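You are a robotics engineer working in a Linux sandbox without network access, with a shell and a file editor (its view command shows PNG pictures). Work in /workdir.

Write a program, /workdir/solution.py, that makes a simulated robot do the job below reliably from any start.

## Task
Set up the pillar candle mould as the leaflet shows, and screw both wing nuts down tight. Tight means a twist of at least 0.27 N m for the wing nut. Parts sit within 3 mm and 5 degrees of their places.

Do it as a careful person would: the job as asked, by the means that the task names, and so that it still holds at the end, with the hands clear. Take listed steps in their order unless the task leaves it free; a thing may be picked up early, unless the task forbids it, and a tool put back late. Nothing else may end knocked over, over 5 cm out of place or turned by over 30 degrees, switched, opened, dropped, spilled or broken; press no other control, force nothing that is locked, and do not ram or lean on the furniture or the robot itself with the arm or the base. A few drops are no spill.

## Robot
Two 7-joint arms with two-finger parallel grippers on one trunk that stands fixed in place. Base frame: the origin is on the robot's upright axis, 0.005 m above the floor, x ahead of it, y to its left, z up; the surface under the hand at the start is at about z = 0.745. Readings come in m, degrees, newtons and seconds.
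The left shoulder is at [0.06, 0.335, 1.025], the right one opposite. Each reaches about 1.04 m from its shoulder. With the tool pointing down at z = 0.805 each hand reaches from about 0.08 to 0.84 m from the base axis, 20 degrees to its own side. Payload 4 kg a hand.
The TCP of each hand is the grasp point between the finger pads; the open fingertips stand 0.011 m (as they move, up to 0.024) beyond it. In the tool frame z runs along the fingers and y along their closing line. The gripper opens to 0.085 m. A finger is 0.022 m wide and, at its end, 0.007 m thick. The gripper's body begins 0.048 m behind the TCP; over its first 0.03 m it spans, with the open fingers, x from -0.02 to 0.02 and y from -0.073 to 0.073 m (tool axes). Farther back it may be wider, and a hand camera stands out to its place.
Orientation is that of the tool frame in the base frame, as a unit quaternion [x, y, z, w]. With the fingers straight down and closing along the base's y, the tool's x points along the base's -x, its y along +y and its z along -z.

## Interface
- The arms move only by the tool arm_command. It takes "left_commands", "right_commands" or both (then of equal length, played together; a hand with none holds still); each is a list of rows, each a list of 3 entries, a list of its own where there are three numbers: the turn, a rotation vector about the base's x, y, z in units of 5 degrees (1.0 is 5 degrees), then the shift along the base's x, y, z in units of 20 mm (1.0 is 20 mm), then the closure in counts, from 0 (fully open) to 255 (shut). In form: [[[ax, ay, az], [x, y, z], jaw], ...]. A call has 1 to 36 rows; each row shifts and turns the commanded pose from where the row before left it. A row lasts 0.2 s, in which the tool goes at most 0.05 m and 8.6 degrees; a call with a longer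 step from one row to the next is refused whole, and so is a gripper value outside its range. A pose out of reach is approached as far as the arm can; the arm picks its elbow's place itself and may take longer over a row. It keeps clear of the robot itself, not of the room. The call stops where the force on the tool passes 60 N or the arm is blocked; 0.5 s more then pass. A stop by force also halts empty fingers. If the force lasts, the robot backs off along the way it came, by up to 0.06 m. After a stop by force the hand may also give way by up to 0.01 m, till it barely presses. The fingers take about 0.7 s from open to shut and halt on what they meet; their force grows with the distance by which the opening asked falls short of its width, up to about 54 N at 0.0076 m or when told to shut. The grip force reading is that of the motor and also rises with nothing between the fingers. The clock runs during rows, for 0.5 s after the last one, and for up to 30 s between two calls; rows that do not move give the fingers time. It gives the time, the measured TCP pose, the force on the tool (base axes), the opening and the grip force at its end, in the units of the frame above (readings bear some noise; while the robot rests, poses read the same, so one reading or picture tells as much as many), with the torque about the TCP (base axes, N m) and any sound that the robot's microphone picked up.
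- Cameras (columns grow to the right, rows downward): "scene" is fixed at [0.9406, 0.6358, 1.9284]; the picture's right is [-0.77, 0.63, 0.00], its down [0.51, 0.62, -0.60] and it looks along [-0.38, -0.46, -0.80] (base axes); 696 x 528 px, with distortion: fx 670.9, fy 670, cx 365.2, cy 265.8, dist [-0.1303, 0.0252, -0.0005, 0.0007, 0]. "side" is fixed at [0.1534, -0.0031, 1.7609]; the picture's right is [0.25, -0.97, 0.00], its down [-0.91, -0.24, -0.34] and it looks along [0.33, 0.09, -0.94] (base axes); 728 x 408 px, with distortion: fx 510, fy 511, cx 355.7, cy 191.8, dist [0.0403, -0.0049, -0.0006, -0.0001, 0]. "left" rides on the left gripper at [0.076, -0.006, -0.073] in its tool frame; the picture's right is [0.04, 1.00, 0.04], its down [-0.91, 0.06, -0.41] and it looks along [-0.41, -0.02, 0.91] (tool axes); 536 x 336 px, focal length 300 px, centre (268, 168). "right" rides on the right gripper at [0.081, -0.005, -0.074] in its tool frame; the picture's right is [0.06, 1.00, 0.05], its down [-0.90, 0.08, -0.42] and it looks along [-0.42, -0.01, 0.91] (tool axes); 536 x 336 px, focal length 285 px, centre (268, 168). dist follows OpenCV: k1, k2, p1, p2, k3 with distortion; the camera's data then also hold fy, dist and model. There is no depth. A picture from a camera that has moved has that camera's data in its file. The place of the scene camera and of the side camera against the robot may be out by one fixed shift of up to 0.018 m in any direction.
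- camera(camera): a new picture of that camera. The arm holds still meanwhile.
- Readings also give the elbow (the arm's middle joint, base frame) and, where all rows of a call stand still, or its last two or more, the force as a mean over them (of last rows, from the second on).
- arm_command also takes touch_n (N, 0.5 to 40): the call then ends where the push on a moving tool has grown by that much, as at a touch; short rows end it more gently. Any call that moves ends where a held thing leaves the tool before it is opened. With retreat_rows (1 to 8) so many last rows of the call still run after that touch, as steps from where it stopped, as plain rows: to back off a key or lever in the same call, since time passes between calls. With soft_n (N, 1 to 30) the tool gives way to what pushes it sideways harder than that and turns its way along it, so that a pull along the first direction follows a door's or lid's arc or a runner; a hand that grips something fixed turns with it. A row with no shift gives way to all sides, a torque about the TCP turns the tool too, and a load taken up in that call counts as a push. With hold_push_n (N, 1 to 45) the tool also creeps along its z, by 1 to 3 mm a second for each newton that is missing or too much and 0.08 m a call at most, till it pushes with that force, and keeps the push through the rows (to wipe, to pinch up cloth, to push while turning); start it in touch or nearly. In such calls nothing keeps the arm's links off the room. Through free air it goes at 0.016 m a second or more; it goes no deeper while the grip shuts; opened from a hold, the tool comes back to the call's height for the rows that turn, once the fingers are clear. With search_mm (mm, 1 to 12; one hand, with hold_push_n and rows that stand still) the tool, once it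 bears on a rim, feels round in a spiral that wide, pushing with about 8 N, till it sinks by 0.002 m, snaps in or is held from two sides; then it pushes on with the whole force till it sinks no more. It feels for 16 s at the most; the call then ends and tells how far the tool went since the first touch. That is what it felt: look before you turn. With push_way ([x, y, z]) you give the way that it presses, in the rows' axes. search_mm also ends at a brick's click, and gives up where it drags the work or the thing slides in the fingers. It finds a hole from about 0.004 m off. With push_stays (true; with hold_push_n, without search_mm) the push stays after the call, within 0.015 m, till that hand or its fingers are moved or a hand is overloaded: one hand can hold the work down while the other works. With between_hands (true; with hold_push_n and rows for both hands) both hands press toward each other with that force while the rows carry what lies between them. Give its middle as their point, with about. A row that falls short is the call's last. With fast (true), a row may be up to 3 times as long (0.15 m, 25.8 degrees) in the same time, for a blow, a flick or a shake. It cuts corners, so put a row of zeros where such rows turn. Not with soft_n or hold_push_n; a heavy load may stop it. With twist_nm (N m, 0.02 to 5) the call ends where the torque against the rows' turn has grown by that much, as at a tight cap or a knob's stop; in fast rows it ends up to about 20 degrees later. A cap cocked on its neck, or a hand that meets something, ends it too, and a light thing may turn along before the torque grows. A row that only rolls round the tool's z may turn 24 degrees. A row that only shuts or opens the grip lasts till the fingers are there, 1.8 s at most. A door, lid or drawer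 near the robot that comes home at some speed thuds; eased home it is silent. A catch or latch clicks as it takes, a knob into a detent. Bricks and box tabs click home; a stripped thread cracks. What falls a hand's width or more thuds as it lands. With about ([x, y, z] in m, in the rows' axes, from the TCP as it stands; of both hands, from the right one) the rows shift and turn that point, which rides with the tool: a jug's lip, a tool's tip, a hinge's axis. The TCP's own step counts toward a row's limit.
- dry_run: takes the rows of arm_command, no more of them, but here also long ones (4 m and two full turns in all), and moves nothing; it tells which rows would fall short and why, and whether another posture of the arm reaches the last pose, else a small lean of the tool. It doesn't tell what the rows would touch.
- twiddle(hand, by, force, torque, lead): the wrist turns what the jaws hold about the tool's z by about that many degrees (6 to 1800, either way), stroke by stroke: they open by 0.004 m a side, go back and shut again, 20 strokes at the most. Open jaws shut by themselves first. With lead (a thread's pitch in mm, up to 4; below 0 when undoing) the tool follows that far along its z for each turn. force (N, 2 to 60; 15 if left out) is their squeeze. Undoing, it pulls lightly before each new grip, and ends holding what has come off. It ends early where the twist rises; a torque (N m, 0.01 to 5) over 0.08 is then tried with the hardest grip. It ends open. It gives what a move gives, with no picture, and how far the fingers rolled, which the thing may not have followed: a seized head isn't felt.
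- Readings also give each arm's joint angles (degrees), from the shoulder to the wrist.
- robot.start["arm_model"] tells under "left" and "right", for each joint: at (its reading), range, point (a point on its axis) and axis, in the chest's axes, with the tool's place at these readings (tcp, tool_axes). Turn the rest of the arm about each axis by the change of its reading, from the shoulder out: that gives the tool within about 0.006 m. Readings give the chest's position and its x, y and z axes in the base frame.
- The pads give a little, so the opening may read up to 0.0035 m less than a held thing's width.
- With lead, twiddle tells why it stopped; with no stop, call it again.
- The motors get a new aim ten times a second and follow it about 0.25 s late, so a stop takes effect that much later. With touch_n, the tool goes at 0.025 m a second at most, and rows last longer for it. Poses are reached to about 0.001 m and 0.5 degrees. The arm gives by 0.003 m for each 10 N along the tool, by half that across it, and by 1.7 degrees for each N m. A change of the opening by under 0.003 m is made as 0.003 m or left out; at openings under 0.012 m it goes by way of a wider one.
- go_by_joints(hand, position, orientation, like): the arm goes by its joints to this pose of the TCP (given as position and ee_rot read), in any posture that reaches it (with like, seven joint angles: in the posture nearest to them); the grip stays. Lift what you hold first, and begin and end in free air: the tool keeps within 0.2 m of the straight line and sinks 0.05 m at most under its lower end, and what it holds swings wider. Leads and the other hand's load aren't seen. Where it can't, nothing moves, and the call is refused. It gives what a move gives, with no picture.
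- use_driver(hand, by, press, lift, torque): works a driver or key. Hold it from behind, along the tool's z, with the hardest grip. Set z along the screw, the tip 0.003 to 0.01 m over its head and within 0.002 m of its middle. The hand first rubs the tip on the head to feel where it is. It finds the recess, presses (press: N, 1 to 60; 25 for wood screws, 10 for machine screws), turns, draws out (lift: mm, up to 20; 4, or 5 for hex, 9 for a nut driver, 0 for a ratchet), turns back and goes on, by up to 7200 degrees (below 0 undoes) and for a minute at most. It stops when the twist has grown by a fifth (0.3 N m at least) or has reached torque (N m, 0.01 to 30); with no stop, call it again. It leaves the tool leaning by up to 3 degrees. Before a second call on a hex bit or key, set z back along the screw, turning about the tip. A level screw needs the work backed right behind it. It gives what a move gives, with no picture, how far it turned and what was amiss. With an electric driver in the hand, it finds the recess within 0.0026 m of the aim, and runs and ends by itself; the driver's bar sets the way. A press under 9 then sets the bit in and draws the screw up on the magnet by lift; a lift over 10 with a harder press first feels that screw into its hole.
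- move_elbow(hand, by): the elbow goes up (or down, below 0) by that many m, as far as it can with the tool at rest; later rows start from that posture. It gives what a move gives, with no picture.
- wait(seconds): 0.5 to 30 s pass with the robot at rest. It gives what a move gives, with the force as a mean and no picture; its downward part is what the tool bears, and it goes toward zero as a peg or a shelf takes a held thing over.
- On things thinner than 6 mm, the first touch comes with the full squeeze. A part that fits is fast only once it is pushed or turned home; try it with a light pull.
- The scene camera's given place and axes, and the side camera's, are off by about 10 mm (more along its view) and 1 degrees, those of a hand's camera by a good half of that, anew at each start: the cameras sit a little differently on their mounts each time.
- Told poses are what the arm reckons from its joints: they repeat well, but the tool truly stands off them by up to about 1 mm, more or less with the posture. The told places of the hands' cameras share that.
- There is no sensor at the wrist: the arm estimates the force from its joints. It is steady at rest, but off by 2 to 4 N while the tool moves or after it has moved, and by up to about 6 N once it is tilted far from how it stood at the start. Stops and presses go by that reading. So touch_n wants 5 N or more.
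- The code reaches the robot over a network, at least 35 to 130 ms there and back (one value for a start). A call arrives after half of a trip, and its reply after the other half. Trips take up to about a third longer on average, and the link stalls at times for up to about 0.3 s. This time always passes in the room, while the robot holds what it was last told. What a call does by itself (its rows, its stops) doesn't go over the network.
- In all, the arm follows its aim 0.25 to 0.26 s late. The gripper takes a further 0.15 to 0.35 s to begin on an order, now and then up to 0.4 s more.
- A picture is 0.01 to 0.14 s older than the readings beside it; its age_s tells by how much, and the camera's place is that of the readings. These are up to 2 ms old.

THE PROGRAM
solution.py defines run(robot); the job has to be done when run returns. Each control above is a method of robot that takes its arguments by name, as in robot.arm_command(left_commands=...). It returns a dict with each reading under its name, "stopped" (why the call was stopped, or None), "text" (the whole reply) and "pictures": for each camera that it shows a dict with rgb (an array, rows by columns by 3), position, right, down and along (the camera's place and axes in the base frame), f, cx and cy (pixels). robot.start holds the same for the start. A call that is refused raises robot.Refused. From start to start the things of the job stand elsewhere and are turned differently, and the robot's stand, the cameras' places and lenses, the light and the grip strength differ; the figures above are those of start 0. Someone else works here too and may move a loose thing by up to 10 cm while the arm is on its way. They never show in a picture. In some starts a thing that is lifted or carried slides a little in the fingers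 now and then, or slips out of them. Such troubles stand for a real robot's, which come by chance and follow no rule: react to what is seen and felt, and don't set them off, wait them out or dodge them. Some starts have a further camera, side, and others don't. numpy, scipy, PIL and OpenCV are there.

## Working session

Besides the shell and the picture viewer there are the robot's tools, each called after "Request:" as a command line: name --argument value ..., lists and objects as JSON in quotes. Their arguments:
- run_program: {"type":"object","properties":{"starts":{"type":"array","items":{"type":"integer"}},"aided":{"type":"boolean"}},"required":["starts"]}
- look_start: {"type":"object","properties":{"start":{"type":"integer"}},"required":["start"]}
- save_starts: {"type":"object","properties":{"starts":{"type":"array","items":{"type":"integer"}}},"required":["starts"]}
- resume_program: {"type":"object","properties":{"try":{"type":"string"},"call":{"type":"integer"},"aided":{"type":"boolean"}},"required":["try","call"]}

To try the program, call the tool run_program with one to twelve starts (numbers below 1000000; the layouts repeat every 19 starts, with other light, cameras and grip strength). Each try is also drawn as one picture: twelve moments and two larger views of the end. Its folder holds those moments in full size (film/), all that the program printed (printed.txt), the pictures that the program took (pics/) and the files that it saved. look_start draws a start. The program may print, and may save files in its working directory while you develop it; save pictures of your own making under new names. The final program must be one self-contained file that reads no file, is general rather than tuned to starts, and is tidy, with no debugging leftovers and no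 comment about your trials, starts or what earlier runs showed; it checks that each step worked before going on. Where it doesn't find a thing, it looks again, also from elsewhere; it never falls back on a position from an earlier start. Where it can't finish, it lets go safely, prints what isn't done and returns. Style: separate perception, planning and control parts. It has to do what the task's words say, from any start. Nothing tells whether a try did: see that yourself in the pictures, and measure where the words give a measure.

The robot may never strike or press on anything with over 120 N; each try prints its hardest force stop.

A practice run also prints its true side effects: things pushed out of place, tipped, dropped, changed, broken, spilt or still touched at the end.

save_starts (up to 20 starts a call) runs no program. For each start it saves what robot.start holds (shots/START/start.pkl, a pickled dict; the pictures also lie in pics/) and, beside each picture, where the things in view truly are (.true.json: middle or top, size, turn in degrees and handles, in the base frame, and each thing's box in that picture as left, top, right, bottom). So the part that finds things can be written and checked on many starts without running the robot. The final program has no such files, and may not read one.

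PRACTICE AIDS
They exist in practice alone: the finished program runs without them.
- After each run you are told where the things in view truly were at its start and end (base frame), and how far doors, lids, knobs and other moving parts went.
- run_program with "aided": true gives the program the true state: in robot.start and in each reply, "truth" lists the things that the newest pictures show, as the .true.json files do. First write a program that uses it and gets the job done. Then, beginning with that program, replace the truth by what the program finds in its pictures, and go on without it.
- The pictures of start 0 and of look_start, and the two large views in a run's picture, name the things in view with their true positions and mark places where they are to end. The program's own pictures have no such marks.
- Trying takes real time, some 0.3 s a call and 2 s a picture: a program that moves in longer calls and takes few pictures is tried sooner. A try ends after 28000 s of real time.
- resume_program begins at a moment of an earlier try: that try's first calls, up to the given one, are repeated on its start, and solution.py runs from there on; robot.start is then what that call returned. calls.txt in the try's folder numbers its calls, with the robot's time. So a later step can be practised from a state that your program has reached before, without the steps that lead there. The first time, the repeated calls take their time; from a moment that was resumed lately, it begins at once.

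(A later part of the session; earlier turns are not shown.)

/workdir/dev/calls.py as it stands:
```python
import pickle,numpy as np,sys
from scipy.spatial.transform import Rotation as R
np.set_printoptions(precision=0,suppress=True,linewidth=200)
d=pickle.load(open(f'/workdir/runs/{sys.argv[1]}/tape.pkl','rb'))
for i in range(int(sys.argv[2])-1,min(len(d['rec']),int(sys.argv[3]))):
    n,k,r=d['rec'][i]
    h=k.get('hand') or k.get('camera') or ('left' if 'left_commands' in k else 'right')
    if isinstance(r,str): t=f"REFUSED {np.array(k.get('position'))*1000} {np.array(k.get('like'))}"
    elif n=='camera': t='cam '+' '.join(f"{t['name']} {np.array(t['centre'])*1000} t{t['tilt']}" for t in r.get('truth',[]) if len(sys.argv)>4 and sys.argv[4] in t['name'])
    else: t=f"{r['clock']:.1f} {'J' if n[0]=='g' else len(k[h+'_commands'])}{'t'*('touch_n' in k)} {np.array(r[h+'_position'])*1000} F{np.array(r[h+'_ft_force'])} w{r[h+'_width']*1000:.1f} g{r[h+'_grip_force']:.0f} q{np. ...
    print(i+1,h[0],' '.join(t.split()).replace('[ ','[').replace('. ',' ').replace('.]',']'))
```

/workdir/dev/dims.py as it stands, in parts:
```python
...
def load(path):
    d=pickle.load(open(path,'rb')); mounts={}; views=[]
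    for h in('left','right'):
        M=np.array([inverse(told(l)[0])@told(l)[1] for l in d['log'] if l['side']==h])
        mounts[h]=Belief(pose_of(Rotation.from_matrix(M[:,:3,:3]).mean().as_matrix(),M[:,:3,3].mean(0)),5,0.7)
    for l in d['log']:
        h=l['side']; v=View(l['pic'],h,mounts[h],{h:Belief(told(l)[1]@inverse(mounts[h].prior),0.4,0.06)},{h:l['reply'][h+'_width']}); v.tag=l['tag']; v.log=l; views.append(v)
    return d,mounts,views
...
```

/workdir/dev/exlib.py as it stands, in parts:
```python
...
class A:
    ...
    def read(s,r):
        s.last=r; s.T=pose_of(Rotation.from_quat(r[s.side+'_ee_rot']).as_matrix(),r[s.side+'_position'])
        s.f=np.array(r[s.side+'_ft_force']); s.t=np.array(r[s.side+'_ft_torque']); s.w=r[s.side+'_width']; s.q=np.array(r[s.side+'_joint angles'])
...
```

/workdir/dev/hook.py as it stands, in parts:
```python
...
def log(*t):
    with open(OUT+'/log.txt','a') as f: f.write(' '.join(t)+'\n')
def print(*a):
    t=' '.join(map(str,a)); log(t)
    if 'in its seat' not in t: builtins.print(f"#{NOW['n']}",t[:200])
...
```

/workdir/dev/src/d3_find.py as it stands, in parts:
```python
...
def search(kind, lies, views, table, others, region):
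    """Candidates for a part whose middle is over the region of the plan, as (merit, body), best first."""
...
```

```bash
cd /workdir && for s in 19 33; do echo .. $s; grep -v "stroke" runs/025_start$s/ov/log.txt | sed -n '/A bar is in/,$p' | cut -c1-150; done; echo 37; grep -B6 -A5 Setback runs/025_start37/ov/log.txt | cut -c1-170
```

```text
.. 19
A bar is in its seat.
#233 391s relocate nut 0.76 2 moved [0.3 -0.3 2.6] err [0.2 -0. 0.2] t97/97
#233 391s plan right w37.3 lean 23>6 seat None to [542.3 -238.8 765.8] t114 6s
#239 408s confirm True 0.74 [-0.3 -0.3 -0.3] err [-0.1 -0.3 -0.] t97/97
#244 414s pick w37.2 [0.4 0.6 0.5]
#248 420s feel True [0.5 -0.2 5.] f [-1. 0.7 1.7]
#260 434s relocate nut 0.65 2 moved [0.6 -0.1 0.6] err [-0.4 -0.1 0.1] t113/114
#260 434s plan right w37.3 lean 38>49 seat None to [536.3 -238. 758.9] t26 3s
#266 446s confirm True 0.78 [0.1 0.1 0.] err [-0.3 -0. 0.1] t114/114
#271 452s pick w37.2 [0.3 1.4 -0.4]
#275 466s feel True [0.1 0.2 5.2] f [-0.8 -1.7 0.8]
#285 476s relocate nut 0.71 2 moved [2.3 -4.2 0.9] err [0.3 0.8 -0.3] t0/0
#285 476s plan right w37.3 lean 0>0 seat 0 to [530.1 -10.7 868.1] t0 0s
#291 493s confirm True 0.78 [-0.5 -0.3 0.1] err [-0.2 0.5 -0.2] t0/0
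#294 498s pick w37.2 [0.2 -0.1 -0.6]
#299 511s load nut 0.71 [0.3 -0. -0.] [0.1 0.3 0.] err [0. 0.6 0.4] t1/0
#299 511s mould True 0.80 [-0.5 -0.4 0.] 0.1 err [-0.4 -0.2 -1.2]
#301 514s feel True [0. 0.7 4.] f [-0.1 -0.2 0.8]
A wing nut is tight.
#446 716s relocate nut 0.74 2 moved [0.1 0.1 -0.1] err [0.3 0.9 0.3] t122/123
#446 716s plan right w37.3 lean 12>2 seat None to [571.7 -272.8 765.8] t114 5s
#452 731s confirm True 0.80 [-0.4 -0.1 0.1] err [-0. 0.8 0.4] t122/123
#457 737s pick w37.2 [0.4 0.1 1.5]
#461 747s feel True [0. 0.2 5.5] f [-1.1 1.3 0.3]
#471 759s relocate nut 0.71 2 moved [0.5 0.3 0.7] err [0.5 0.3 0.2] t114/114
#471 759s plan right w37.3 lean 31>57 seat None to [576. -265.7 758.9] t26 5s
#475 769s confirm True 0.75 [-0. -0.2 0.4] err [0.5 0.1 0.6] t114/114
#480 775s pick w37.2 [-0.1 -0.1 0.3]
#485 800s feel True [-0.2 0.1 5.2] f [2.4 2.7 -0.4]
#497 821s relocate nut 0.00 2 moved [0. 0. 0.] err [-18. 51. -1.1] t0/0
Setback: the nut is not where it was thought to be.
#504 830s stock ['nut [597.5 -319.2] t0']
#510 836s relocate nut 0.71 2 moved [-0. 0.3 1.2] err [-0.5 0.1 -0.2] t0/0
#510 836s plan right w37.3 lean 0>0 seat 1 to [562.7 -125.6 868.1] t0 0s
#514 842s confirm True 0.77 [-0.3 0.2 0.3] err [-0.9 0.3 0.2] t0/0
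#517 846s pick w37.2 [-0.8 -0.3 -0.2]
#522 858s load nut 0.78 [-0.3 -0. 0.] [0. -0.1 -0.] err [-0.2 -0.2 0.4] t0/0
#522 858s mould True 0.49 [1.8 2.3 -0.6] -2.2 err [-0.9 0.8 -1.6]
#524 860s feel True [-0. 0.3 4.5] f [-1.8 -0.1 1.]
A wing nut is tight.
The mould is set up and both wing nuts are tight.
#639 1022s cpu 70.954139044
.. 33
A bar is in its seat.
#231 369s relocate nut 0.74 2 moved [0.2 1.7 -0.5] err [0.1 0.6 -0.] t113/114
#231 369s plan left w39.8 lean 1>2 seat None to [539.1 -196.8 767.5] t114 6s
#237 388s confirm True 0.74 [0.4 -0.7 -0.3] err [0.5 -0.1 -0.3] t114/114
#242 395s pick w39.9 [0.5 -0.4 1.]
#246 400s feel False [0.4 -0.7 2.4] f [1.8 3. 2.8]
#259 419s relocate nut 0.78 2 moved [-0.5 0.4 -1.9] err [0.5 1.4 0.1] t114/114
#259 419s plan right w39.8 lean 24>64 seat None to [472.4 -180.2 760.2] t26 4s
#265 430s confirm True 0.79 [-0.3 -0.1 -0.2] err [0.2 1.3 -0.1] t114/114
#270 436s pick w39.9 [0.7 0.2 2.4]
#274 450s feel True [0. 0. 3.] f [-2.3 -0.7 2.8]
#284 462s relocate nut 0.84 2 moved [1.2 -3.6 -1.4] err [0.2 0.4 0.2] t0/0
#284 462s plan left w39.8 lean 0>0 seat 1 to [568.1 23. 876.8] t0 0s
#290 474s confirm True 0.78 [0.3 -0.6 -0.5] err [0.5 -0.2 -0.4] t0/0
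#293 479s pick w39.6 [0.2 0.4 -0.2]
#298 489s load nut 0.72 [0. -0. -0.1] [-0.1 0.3 -0.2] err [-0.5 -0.5 -0.9] t0/0
#298 489s mould True 0.74 [-0.7 0.5 -0.6] -0.1 err [-0.8 -0.4 -1.]
#300 492s feel True [0.6 -0. 3.6] f [2.3 0.7 2.2]
A wing nut is tight.
#473 726s relocate nut 0.64 2 moved [0.5 -0.5 -0.2] err [-0.3 -0.2 1.] t97/97
#473 726s plan left rough w36.1 lean 3>3 seat None to [461.4 -23.4 753.5] t97 5s
#479 742s confirm True 0.72 [0.1 -0.1 -0.2] err [-0.2 -0.3 0.7] t98/97
#484 748s pick w36.0 [-0.2 -0. 1.]
#488 754s feel True [-0. -0.5 3.8] f [1.1 1.1 1.4]
#500 772s relocate nut 0.00 2 moved [0. 0. 0.] err [-95. 27. 1.1] t97/97
Setback: the nut is not where it was thought to be.
#507 780s stock ['nut [552.5 -61.] t99']
#514 791s relocate nut 0.74 2 moved [0.6 -0.2 -1.5] err [0.1 -0.2 0.2] t99/97
#514 791s plan left w39.8 lean 24>49 seat None to [509.6 -161.8 760.2] t26 6s
#520 804s confirm True 0.77 [0. 0. 0.1] err [0.1 -0.2 0.3] t99/97
#525 810s pick w39.9 [0.3 0.1 1.]
#529 824s feel False [0.5 -0.9 3.5] f [2.3 2.3 4.]
#542 844s relocate nut 0.65 2 moved [-0.8 1.6 -1.1] err [0.2 0.6 0.5] t0/0
#542 844s plan left w39.8 lean 0>0 seat 0 to [480.3 113.2 876.3] t0 0s
#548 858s confirm True 0.79 [0.2 -0.8 -0.6] err [0.4 -0.2 -0.1] t0/0
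#551 862s pick w39.6 [0.1 -0.7 -0.2]
#556 873s load nut 0.74 [0.3 -0. -0.] [-0.1 0. -0.1] err [0.1 -0.3 -0.4] t0/0
#556 873s mould True 0.76 [-0.8 -1. 0.6] -0.7 err [-0.4 -0.2 -0.4]
#558 875s feel True [-0.1 0.3 3.5] f [-0.3 1.1 1.3]
A wing nut is tight.
The mould is set up and both wing nuts are tight.
#690 1066s cpu 68.004826179
37
A pin is in its seat.
#91 166s relocate half 0.81 2 moved [1. -0.5 -0.6] err [0.7 0.6 0.3] t0/0
#91 166s plan left w47.2 lean 0>0 seat 0 to [525.5 -12.7 759.9] t0 0s
#95 171s confirm True 0.61 [-0. 0.1 0.1] err [0.6 0.7 0.4] t0/0
#98 177s pick w47.2 [0.1 0.2 0.4]
#100 183s !! stopped:stopped (left hand): the held thing left the tool; the commanded pose is now the measured one
Setback: the part left the fingers.
#109 193s stock ['half [492. 70.2] t96']
#115 201s relocate half 0.73 2 moved [1.1 0.2 -0.8] err [0.2 1.1 0.6] t0/0
#115 201s plan left w47.2 lean 0>0 seat 0 to [525.5 -12.7 759.9] t0 0s
#119 210s confirm True 0.79 [-0.5 -0.1 -0.1] err [-0.3 1. 0.6] t0/0
#122 215s pick w47.2 [0.6 0. 0.6]
--
#161 286s REFUSED go_by_joints it found no way there; nothing moved
#162 286s REFUSED go_by_joints it found no way there; nothing moved
#163 286s REFUSED go_by_joints it found no way there; nothing moved
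#165 288s REFUSED go_by_joints it found no way there; nothing moved
#166 288s REFUSED go_by_joints it found no way there; nothing moved
#167 288s REFUSED go_by_joints it found no way there; nothing moved
Setback: the arm finds no way: it found no way there; nothing moved.
#170 298s feel True [-0.1 -0.4 4.4] f [-0.3 -1.8 0.2]
#180 314s seat False half 0.76 [32.5 77.5 -41.2] err [0.1 0.6 -0.4] t97/96 mould True 0.73 [-0.1 -0.4 -0.4] 0.1 err [0.9 0.4 -0.3] pin 0.00 half 0.24
#180 314s relocate half 0.80 2 moved [-0.2 -0.2 -0.9] err [0.1 0.6 -0.4] t97/96
#180 314s plan left w47.2 lean 38>60 seat None to [452.6 99.4 748.5] t0 2s
#187 330s confirm True 0.80 [0.4 -0.5 0.5] err [0.5 0. 0.1] t97/96
```

```bash
cd /workdir && sed -n 73,92p runs/025_start35/ov/log.txt | cut -c1-150; for s in 19 22 27 29 32 33 37; do echo .. $s; grep -B1 "is tight" runs/025_start$s/ov/log.txt | grep stroke | sed 's/nut 0.*gap/gap/; s/err.*|/|/'; done; python3 dev/calls.py 025_start35 380 398
```

```text
A wing nut is tight.
#406 673s relocate nut 0.73 2 moved [1. 0.2 -1.4] err [0. 0.2 -0.8] t114/114
#406 673s plan right w38.7 lean 1>2 seat None to [617.4 -401. 765.2] t114 4s
#411 688s confirm True 0.79 [-0.1 -0.1 0.2] err [-0.1 0.1 -0.6] t114/114
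#416 694s pick w38.7 [-0.2 -0.1 1.7]
#420 699s feel False [-0.5 -0.1 1.3] f [-0.6 -2.4 0.9]
#431 711s relocate nut 0.64 2 moved [-0.2 -0. -2.2] err [-0.2 -0. -0.4] t115/114
#431 711s plan right w38.7 lean 25>64 seat None to [621.9 -393.6 758.2] t26 5s
#435 722s confirm True 0.75 [0. -0.1 0.2] err [-0.2 -0.2 -0.2] t115/114
#440 727s pick w38.7 [1.1 -0.4 1.6]
#444 748s feel False [0.7 0.1 1.8] f [-1.1 -0.5 -2.1]
#455 762s relocate nut 0.82 2 moved [-7.1 2.8 -1.6] err [-0.1 -0.2 -0.3] t0/0
#455 762s plan right w38.7 lean 0>0 seat 1 to [651.5 -108.6 871.] t0 0s
#461 770s confirm True 0.80 [-0. -0. -0.] err [-0.1 -0.2 -0.3] t0/0
#464 775s pick w38.4 [0.3 -0.6 -0.1]
#469 786s load nut 0.81 [-0.1 -0. 0.] [0.2 0.2 -0.2] err [0.2 0.3 -0.5] t1/1
#469 786s mould True 0.83 [-0.7 3.3 0.2] -5.8 err [-0.2 -0.4 -0.2]
#474 791s load nut 0.76 [-0. -0. 0.] [0.1 -0.1 -0.] err [0.2 0.3 -0.3] t0/0
#474 791s mould True 0.82 [-0. -0.1 -0.] -0.1 err [-0.1 -0.3 -0.2]
#476 794s feel True [0.1 -0. 4.] f [-1.6 -1.8 0.1]
.. 19
#433 696s stroke -90>-40 w3.1>3.7 sunk 0.6 gap 0.4 | 18/.02 28/.03 32/.04 -0/-.11S 22/-.38 28/.07 31/-.03 29/.34 33/.24 30/.51 30/.75
#632 1011s stroke -91>-32 w3.1>3.7 sunk 0.9 gap 0.9 | 20/-.02 30/-.02 -1/-.03S 22/-.14 30/-.01 27/.45 26/.34 30/.21 32/.39 30/.64
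.. 22
#380 627s stroke -90>73 w3.2>3.6 sunk 1.0 gap -0.2 | 20/.14 30/.14 34/.13 1/-.11S 22/-.06 30/-.03 35/-.03 35/.44 35/.58 34/.55 34/.63
#568 928s stroke -90>76 w3.2>3.6 sunk 0.7 gap 0.4 | 24/.05 32/.05 1/-.14S 26/.05 34/-.03 33/.45 34/.37 34/.48 34/.63 33/.57
.. 27
#395 679s stroke -91>-58 w3.6>4.1 sunk 2.4 gap -0.0 | 23/-.01 30/-.03 1/-.23S 27/-.11 32/-.11 33/.37 33/.36 32/.39 33/.62
#585 986s stroke -90>-51 w3.6>4.1 sunk 2.9 gap 0.0 | 21/.09 29/.00 32/.10 1/.16S 23/.16 32/.15 32/.46 32/.39 33/.49 30/.58
.. 29
#427 714s stroke -92>-26 w3.6>3.6 sunk 0.5 gap 0.4 | 26/-.05 33/-.06 38/-.07 3/-.22S 24/.01 34/.01 34/.19 33/.22 34/.62 31/.51
#613 1014s stroke -120>-62 w3.6>4.0 sunk 0.2 gap 0.4 | 29/.04 35/.05 3/-.27S 28/-.29 37/-.26 38/.35 38/.67 39/.69
.. 32
#391 605s stroke -90>83 w3.3>3.6 sunk 0.9 gap 1.6 | 28/-.09 35/-.08 2/-.07S 27/-.10 33/-.13 34/.38 33/.45 32/.53 35/.60 33/.58
#560 856s stroke -91>81 w3.3>3.6 sunk 0.8 gap 0.9 | 22/-.02 32/-.02 1/-.23S 22/-.15 32/-.12 32/.30 31/.40 31/.53 32/.57
.. 33
#461 704s stroke -47>29 w3.6>4.0 sunk 0.3 gap -0.3 | 19/-.17 28/-.17 33/-.17 -0/-.34S 21/-.14 28/-.14 31/-.19 32/.21 30/.13 29/.25 29/.48 31/.48
#684 1055s stroke -91>32 w3.6>4.0 sunk 1.1 gap -0.1 | 25/-.10 31/-.12 2/-.15S 26/-.20 36/-.13 35/.43 33/.30 35/.51 34/.57
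.. 37
#467 772s stroke -89>-48 w3.2>3.6 sunk 0.5 gap 0.9 | 22/.01 31/-.01 0/-.01S 24/.04 30/.12 34/.01 36/.35 33/.33 34/.39 35/.53 33/.55 33/.65 35/.75
#670 1096s stroke -91>-51 w3.2>3.6 sunk 0.5 gap 0.7 | 16/.09 26/.10 31/.10 1/.06S 21/.01 27/.19 34/-.02 31/.53 31/.52 31/.65 30/.72
380 r 639.5 1 [532 -78 903] F[-1 -1 -1] w49.3 g0 q[-5 65 -84 78 64 90 49]
381 r cam
382 r 640.5 1t [532 -79 902] F[-0 -0 0] w49.3 g0 q[-6 65 -84 79 64 90 49]
383 r 642.3 1 [533 -78 902] F[-0 -2 -2] w3.5 g84 q[-6 65 -84 78 64 90 49]
384 r 643.7 4 [533 -78 902] F[-4 -6 20] w3.5 g83 q[-6 65 -84 79 64 89 49]
385 r 644.7 2 [533 -78 902] F[-5 -8 29] w3.5 g83 q[-6 65 -84 79 64 89 49]
386 r 649.9 23 [532 -77 901] F[-4 -1 1] w3.5 g84 q[1 49 -54 79 40 72 -102] in row 22 (right hand): the torque grew by the amoun
387 r 651.3 4 [532 -77 901] F[-4 -5 21] w3.5 g83 q[1 49 -54 79 40 71 -102]
388 r 652.3 2 [532 -77 901] F[-8 -5 29] w3.5 g83 q[1 49 -54 79 40 71 -102]
389 r 653.1 1 [532 -77 901] F[-8 -7 34] w3.5 g83 q[1 49 -54 79 40 71 -102]
390 r 654.3 2 [533 -76 901] F[-7 -6 32] w3.5 g84 q[1 49 -54 79 40 71 -105]
391 r 655.5 2 [534 -75 901] F[-6 -7 34] w3.5 g83 q[1 49 -53 79 39 70 -108]
392 r 656.5 2 [534 -74 901] F[-8 -6 35] w3.5 g83 q[2 48 -52 79 39 70 -111]
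393 r 657.5 2 [534 -74 901] F[-6 -6 34] w3.5 g83 q[2 48 -51 80 38 69 -115]
394 r 658.5 2 [534 -73 901] F[-4 -6 33] w3.5 g83 q[2 47 -50 80 37 68 -118]
395 r 659.5 2 [534 -72 901] F[-4 -3 31] w3.5 g83 q[2 47 -50 80 37 68 -122]
396 r 660.9 4 [534 -74 901] F[2 3 -3] w3.5 g83 q[2 47 -49 79 36 69 -122]
397 r 663.1 1 [533 -74 901] F[0 -0 -1] w49.6 g0 q[2 47 -49 79 36 69 -122]
398 r 664.3 3 [533 -76 929] F[0 -3 -1] w49.6 g0 q[3 45 -49 77 34 73 -121]
```

```bash
cd /workdir && cat > dev/nutturn.py <<'EOF'
"""nutturn.py RUN...: true turn of each nut against the base in its last stroke, beside the hand's"""
import sys,pickle,re,numpy as np
from scipy.spatial.transform import Rotation as R
for run in sys.argv[1:]:
    rec=pickle.load(open(f'/workdir/runs/{run}/tape.pkl','rb'))['rec']
    L=open(f'/workdir/runs/{run}/ov/log.txt').read().split('\n')
    for i,l in enumerate(L):
        if l.startswith('A wing nut is tight'):
            n=int(L[i-1].split()[0][1:]); a,b=map(int,re.search(r'stroke (-?\d+)>(-?\d+)',L[i-1]).groups())
            steps=len(L[i-1].split('S')[-1].split())-2
            cams=[k for k,(nm,_,r) in enumerate(rec) if nm=='camera']
            k=max(c for c in cams if c<n); side=rec[k][1]['camera']; p=np.array(rec[k][2][side+'_position'])
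            def st(k):
                T=rec[k][2].get('truth',[]); nut=[t for t in T if t['name']=='wing nut' and np.linalg.norm(np.array(t['centre'])[:2]-p[:2])<.02]; base=[t for t in T if t['name']=='mould base']
                return (nut[0],base[0]) if nut and base else None
            s0=st(k); later=[s for s in map(st,[c for c in cams if c>n]) if s]
            if not later: continue
            key=[q for q in s0[0] if 'turn' in q or 'yaw' in q][0]
            print(run,'hand',b-a,'after stop',steps*4,'nut',[round(((s0[0][key]-s0[1][key])-(s[0][key]-s[1][key]))%360) for s in (later[0],later[-1])])
EOF
python3 dev/nutturn.py 025_start{19,22,27,29,32,33,35,37}
```

```text
Traceback (most recent call last):
  File "/workdir/dev/nutturn.py", line 12, in <module>
    k=max(c for c in cams if c<n); side=rec[k][1]['camera']; p=np.array(rec[k][2][side+'_position'])
                                                                        ~~~~~~~~~^^^^^^^^^^^^^^^^^^
KeyError: 'right_position'
```

```bash
cd /workdir && sed -i "s/rec\[k\]\[2\]\[side+'_position'\]/rec[k-1][2][side+'_position']/" dev/nutturn.py && python3 dev/nutturn.py 025_start{19,22,27,29,32,33,35,37}
```

```text
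025_start19 hand 50 after stop 20 nut [48, 48]
025_start22 hand 163 after stop 20 nut [161, 161]
025_start27 hand 33 after stop 16 nut [33, 32]
025_start29 hand 66 after stop 16 nut [66, 67]
025_start32 hand 173 after stop 20 nut [173, 173]
025_start33 hand 76 after stop 24 nut [75, 76]
025_start35 hand 188 after stop 28 nut [183, 182]
025_start37 hand 41 after stop 32 nut [42, 42]
```

```bash
cd /workdir && cat runs/02[35]*/ov/log.txt | grep "seat True" | awk '{print $5,$6}' | sort | awk '{a[$1]=a[$1]" "$2} END{for(k in a) print k,a[k]}'; cat runs/02[35]*/ov/log.txt | grep "confirm True" | awk '{print $5}' | sort | head -8 | xargs; cat runs/02[35]*/ov/log.txt | grep -o "mould True [0-9.]*" | awk '{print $3}' | sort | head -12 | xargs; cat dev/replay.py dev/ed.py; cat dev/src/d2_table.py | sed -n 1,127p
```

```text
half  0.62 0.69 0.71 0.71 0.74 0.75 0.75 0.75 0.77 0.77 0.77 0.78 0.78 0.80 0.80 0.80 0.80 0.81 0.81 0.81 0.82 0.83 0.83 0.83 0.84 0.85 0.85 0.85 0.86 0.86 0.86 0.86 0.88
pin  0.80 0.83 0.84 0.85 0.87 0.87 0.88 0.89 0.89 0.89 0.90 0.90 0.91 0.91 0.91 0.91 0.91 0.92
band  0.71 0.72 0.72 0.73 0.81 0.81 0.85 0.85 0.85 0.85 0.87 0.90 0.91 0.93
bar  0.75 0.76 0.77 0.78 0.80 0.80 0.81 0.82 0.82 0.84 0.84 0.85 0.86
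0.46 0.50 0.51 0.51 0.52 0.53 0.59 0.59
0.40 0.42 0.44 0.47 0.49 0.52 0.53 0.53 0.54 0.55 0.57 0.57
"""replay.py RUN [patch.py]: replays a try's tape with the try's own solution.py, offline"""
import sys,os,pickle
run_dir='/workdir/runs/'+sys.argv[1]
G={'__name__':'sol'}; sys.modules['sol']=type(sys)('sol'); G=sys.modules['sol'].__dict__
exec(compile(open(run_dir+'/solution.py').read(),run_dir+'/solution.py','exec'),G)
d=pickle.load(open(run_dir+'/tape.pkl','rb'))
class End(BaseException): pass
class Dummy:
    class Refused(Exception): pass
    start=d['start']
    def __getattr__(s,n): raise End
G['OUT']='/tmp/ov'; G['End']=End; os.makedirs('/tmp/ov',exist_ok=True); G['overlay']=lambda *a:None; G['say']=lambda *a:None
if len(sys.argv)>2: exec(open(sys.argv[2]).read(),G)
try: G['plain_run'](G['Tape'](Dummy(),d['rec'],d['start']))
except End: pass
def sub(f,*pairs):
    p=f'/workdir/dev/{f}' if '.' in f else __import__('glob').glob(f'/workdir/dev/src/{f}*.py')[0]; s=open(p).read()
    for a,b in zip(pairs[::2],pairs[1::2]):
        assert s.count(a)==1,(f,s.count(a),a[:80])
        s=s.replace(a,b)
    open(p,'w').write(s)
def cut(f,start,end,new):
    """replaces from the start text up to (not including) the end text; end None = end of file"""
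    p=f'/workdir/dev/{f}' if '.' in f else __import__('glob').glob(f'/workdir/dev/src/{f}*.py')[0]; s=open(p).read()
    assert s.count(start)==1,(f,s.count(start),start)
    i=s.index(start); j=len(s) if end is None else s.index(end,i+1)
    open(p,'w').write(s[:i]+new+s[j:])
class Plan:
    """A grid over the table, as seen from above."""

    STEP, CORNER, SIZE = 0.002, np.array([0.15, -0.9]), (430, 900)

    @classmethod
    def places(cls, cells):
        return cls.CORNER + np.asarray(cells) * cls.STEP

    @classmethod
    def at(cls, layer, places):
        cells = np.round((np.asarray(places)[..., :2] - cls.CORNER) / cls.STEP).astype(int)
        cells = np.clip(cells, 0, np.array(cls.SIZE) - 1)
        return layer[cells[..., 0], cells[..., 1]]

    @classmethod
    def homography(cls, view, height):
        """From a cell's column and row, on the level at this height, to the view's pixels."""
        return view.lens @ np.c_[Y * cls.STEP, X * cls.STEP, np.r_[cls.CORNER, height] - view.pose[:3, 3]]

    @classmethod
    def laid_flat(cls, view, mask, height):
        """A picture's mask as it falls on the level at this height."""
        return cv2.warpPerspective((mask & view.downward).astype(np.uint8), cls.homography(view, height),
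                                   cls.SIZE[::-1], flags=cv2.WARP_INVERSE_MAP | cv2.INTER_LINEAR) > 0

    @classmethod
    def around(cls, place, radius):
        return np.linalg.norm(cls.places(np.indices(cls.SIZE).transpose(1, 2, 0)) - place[:2], axis=2) < radius

    @classmethod
    def footprint(cls, bodies):
        mask = np.zeros(cls.SIZE, np.uint8)
        for body in bodies:
            cells = (apply(body.pose, np.vstack(body.shape.corners))[:, :2] - cls.CORNER) / cls.STEP
            cv2.fillConvexPoly(mask, cv2.convexHull(np.round(cells[:, ::-1]).astype(np.int32)), 1)
        return mask > 0


@lru_cache(maxsize=8)
def tints(view):
    """For each pixel the logarithms of red over green, of blue over green, and of green."""
    red, green, blue = np.log(cv2.GaussianBlur(smoothed(view), (0, 0), 0.8) + 6).transpose(2, 0, 1)
    return np.dstack([red - green, blue - green, green])


@lru_cache(maxsize=8)
def materials(view):
    """Masks by colour. The table is the greenest of the common tints; the rest is told against it."""
    red, blue, green = tints(view).transpose(2, 0, 1)
    clear = ~view.silhouette([view.fingers], 12)
    lit = clear & (green > np.log(60))
    counts = np.histogram2d(red[lit], blue[lit], 121, [[-0.605, 0.605]] * 2)[0]
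    counts = ndimage.gaussian_filter(counts, 1.5)
    common = np.argwhere((counts == ndimage.maximum_filter(counts, 7)) & (counts >= 0.25 * counts.max())) / 100 - 0.6
    tint = common[(common @ [1, 0.5]).argmin()]
    warmth, blueness = red - tint[0], blue - tint[1]
    table = clear & (np.hypot(warmth, blueness) < 0.07)
    light, other = green - np.median(green[table]), clear & ~table
    return {"table": table & (light > -0.5),
            "blue": other & (blueness - warmth > 0.13) & (blueness > 0.13),
            "dark": other & (light < -0.2) & (warmth > 0.07) & (warmth > blueness) & (blueness > -0.06),
            "wood": other & (light > -0.25) & (warmth > 0.12) & (warmth - blueness > 0.17)}


def largest_patch(mask, radius):
    """The largest patch of the mask once all that is narrower than twice the radius is gone."""
    labels, count = ndimage.label(cv2.morphologyEx(mask.astype(np.uint8), cv2.MORPH_OPEN, disc(radius / Plan.STEP)))
    return labels == (np.bincount(labels.ravel())[1:].argmax() + 1 if count else -1)


def seen_as(material, views, height):
    return np.any([Plan.laid_flat(view, materials(view)[material], height) for view in views], axis=0)


def rectangle_of(patch):
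    """Middle, sides and yaw of the rectangle on which most of the patch's rim lies."""
    def profiles(yaw):
        local = (rim - middle) @ turn(Z, yaw)[:2, :2]
        return np.array([ndimage.gaussian_filter1d(np.histogram(along, 500, (-0.25, 0.25))[0] * 1.0, 1.5)
                         for along in local.T])

    rim = Plan.places(np.argwhere(patch & ~ndimage.binary_erosion(patch)))
    middle = rim.mean(axis=0)
    yaw = max(np.arange(-45, 45, 0.25), key=lambda angle: (profiles(angle) ** 2).sum())
    ends = (profiles(yaw).reshape(2, 2, 250).argmax(axis=2) + [-250, 1]) * MM
    return middle + turn(Z, yaw)[:2, :2] @ ends.mean(axis=1), np.ptp(ends, axis=1), yaw


def find_board(material, views, height, covered):
    patch = largest_patch(ndimage.binary_fill_holes(seen_as(material, views, height + BOARD * MM) & covered), 0.02)
    if patch.sum() * Plan.STEP ** 2 < 0.02:
        return None
    middle, sides, yaw = rectangle_of(patch)
    return Body("board", Shape(6).prism(*block(*sides / MM, (0, BOARD))), Belief(shift([*middle, height]) @ turn(Z, yaw)))


def barrier(kind, xs, ys, zs):
    """A plain block in the base frame, given in metres."""
    return Body(kind, Shape(1e4).solid(*block(*np.array([xs, ys, zs]) / MM)), Belief(np.eye(4)))


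class Table:
    """The table's top as a mask of the plan, with the two boards on it."""

    def __init__(self, views, height):
        bare = seen_as("table", views, height)
        cells = np.argwhere(largest_patch(bare, 0.004))[:, ::-1].astype(np.int32)
        if not len(cells):
            raise Trouble("the table is not to be seen")
        self.height, self.top = height, cv2.fillConvexPoly(np.zeros(Plan.SIZE, np.uint8), cv2.convexHull(cells), 1) > 0
        self.dark, self.wood = (find_board(material, views, height, self.top & ~bare) for material in ("dark", "wood"))
        self.boards = [board for board in (self.dark, self.wood) if board]
        self.slab = barrier("table", (-1, 2), (-2, 2), (0, height))
        self.raised = Plan.footprint(self.boards)
        self.bare = cv2.morphologyEx(bare.astype(np.uint8), cv2.MORPH_CLOSE, disc(4)) > 0
        self.left_end = Plan.places(np.median([np.flatnonzero(row)[-1] for row in self.top[:300] if row.any()]))[1]

    def ground(self, place):
        return self.height + BOARD * MM * Plan.at(self.raised, place)

    def seen_in(self, view):
        """The pixels that show the top or what stands before it."""
        return view.downward & (cv2.warpPerspective(self.top.astype(np.uint8), Plan.homography(view, self.height),
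                                                    view.rgb.shape[1::-1]) > 0)
```

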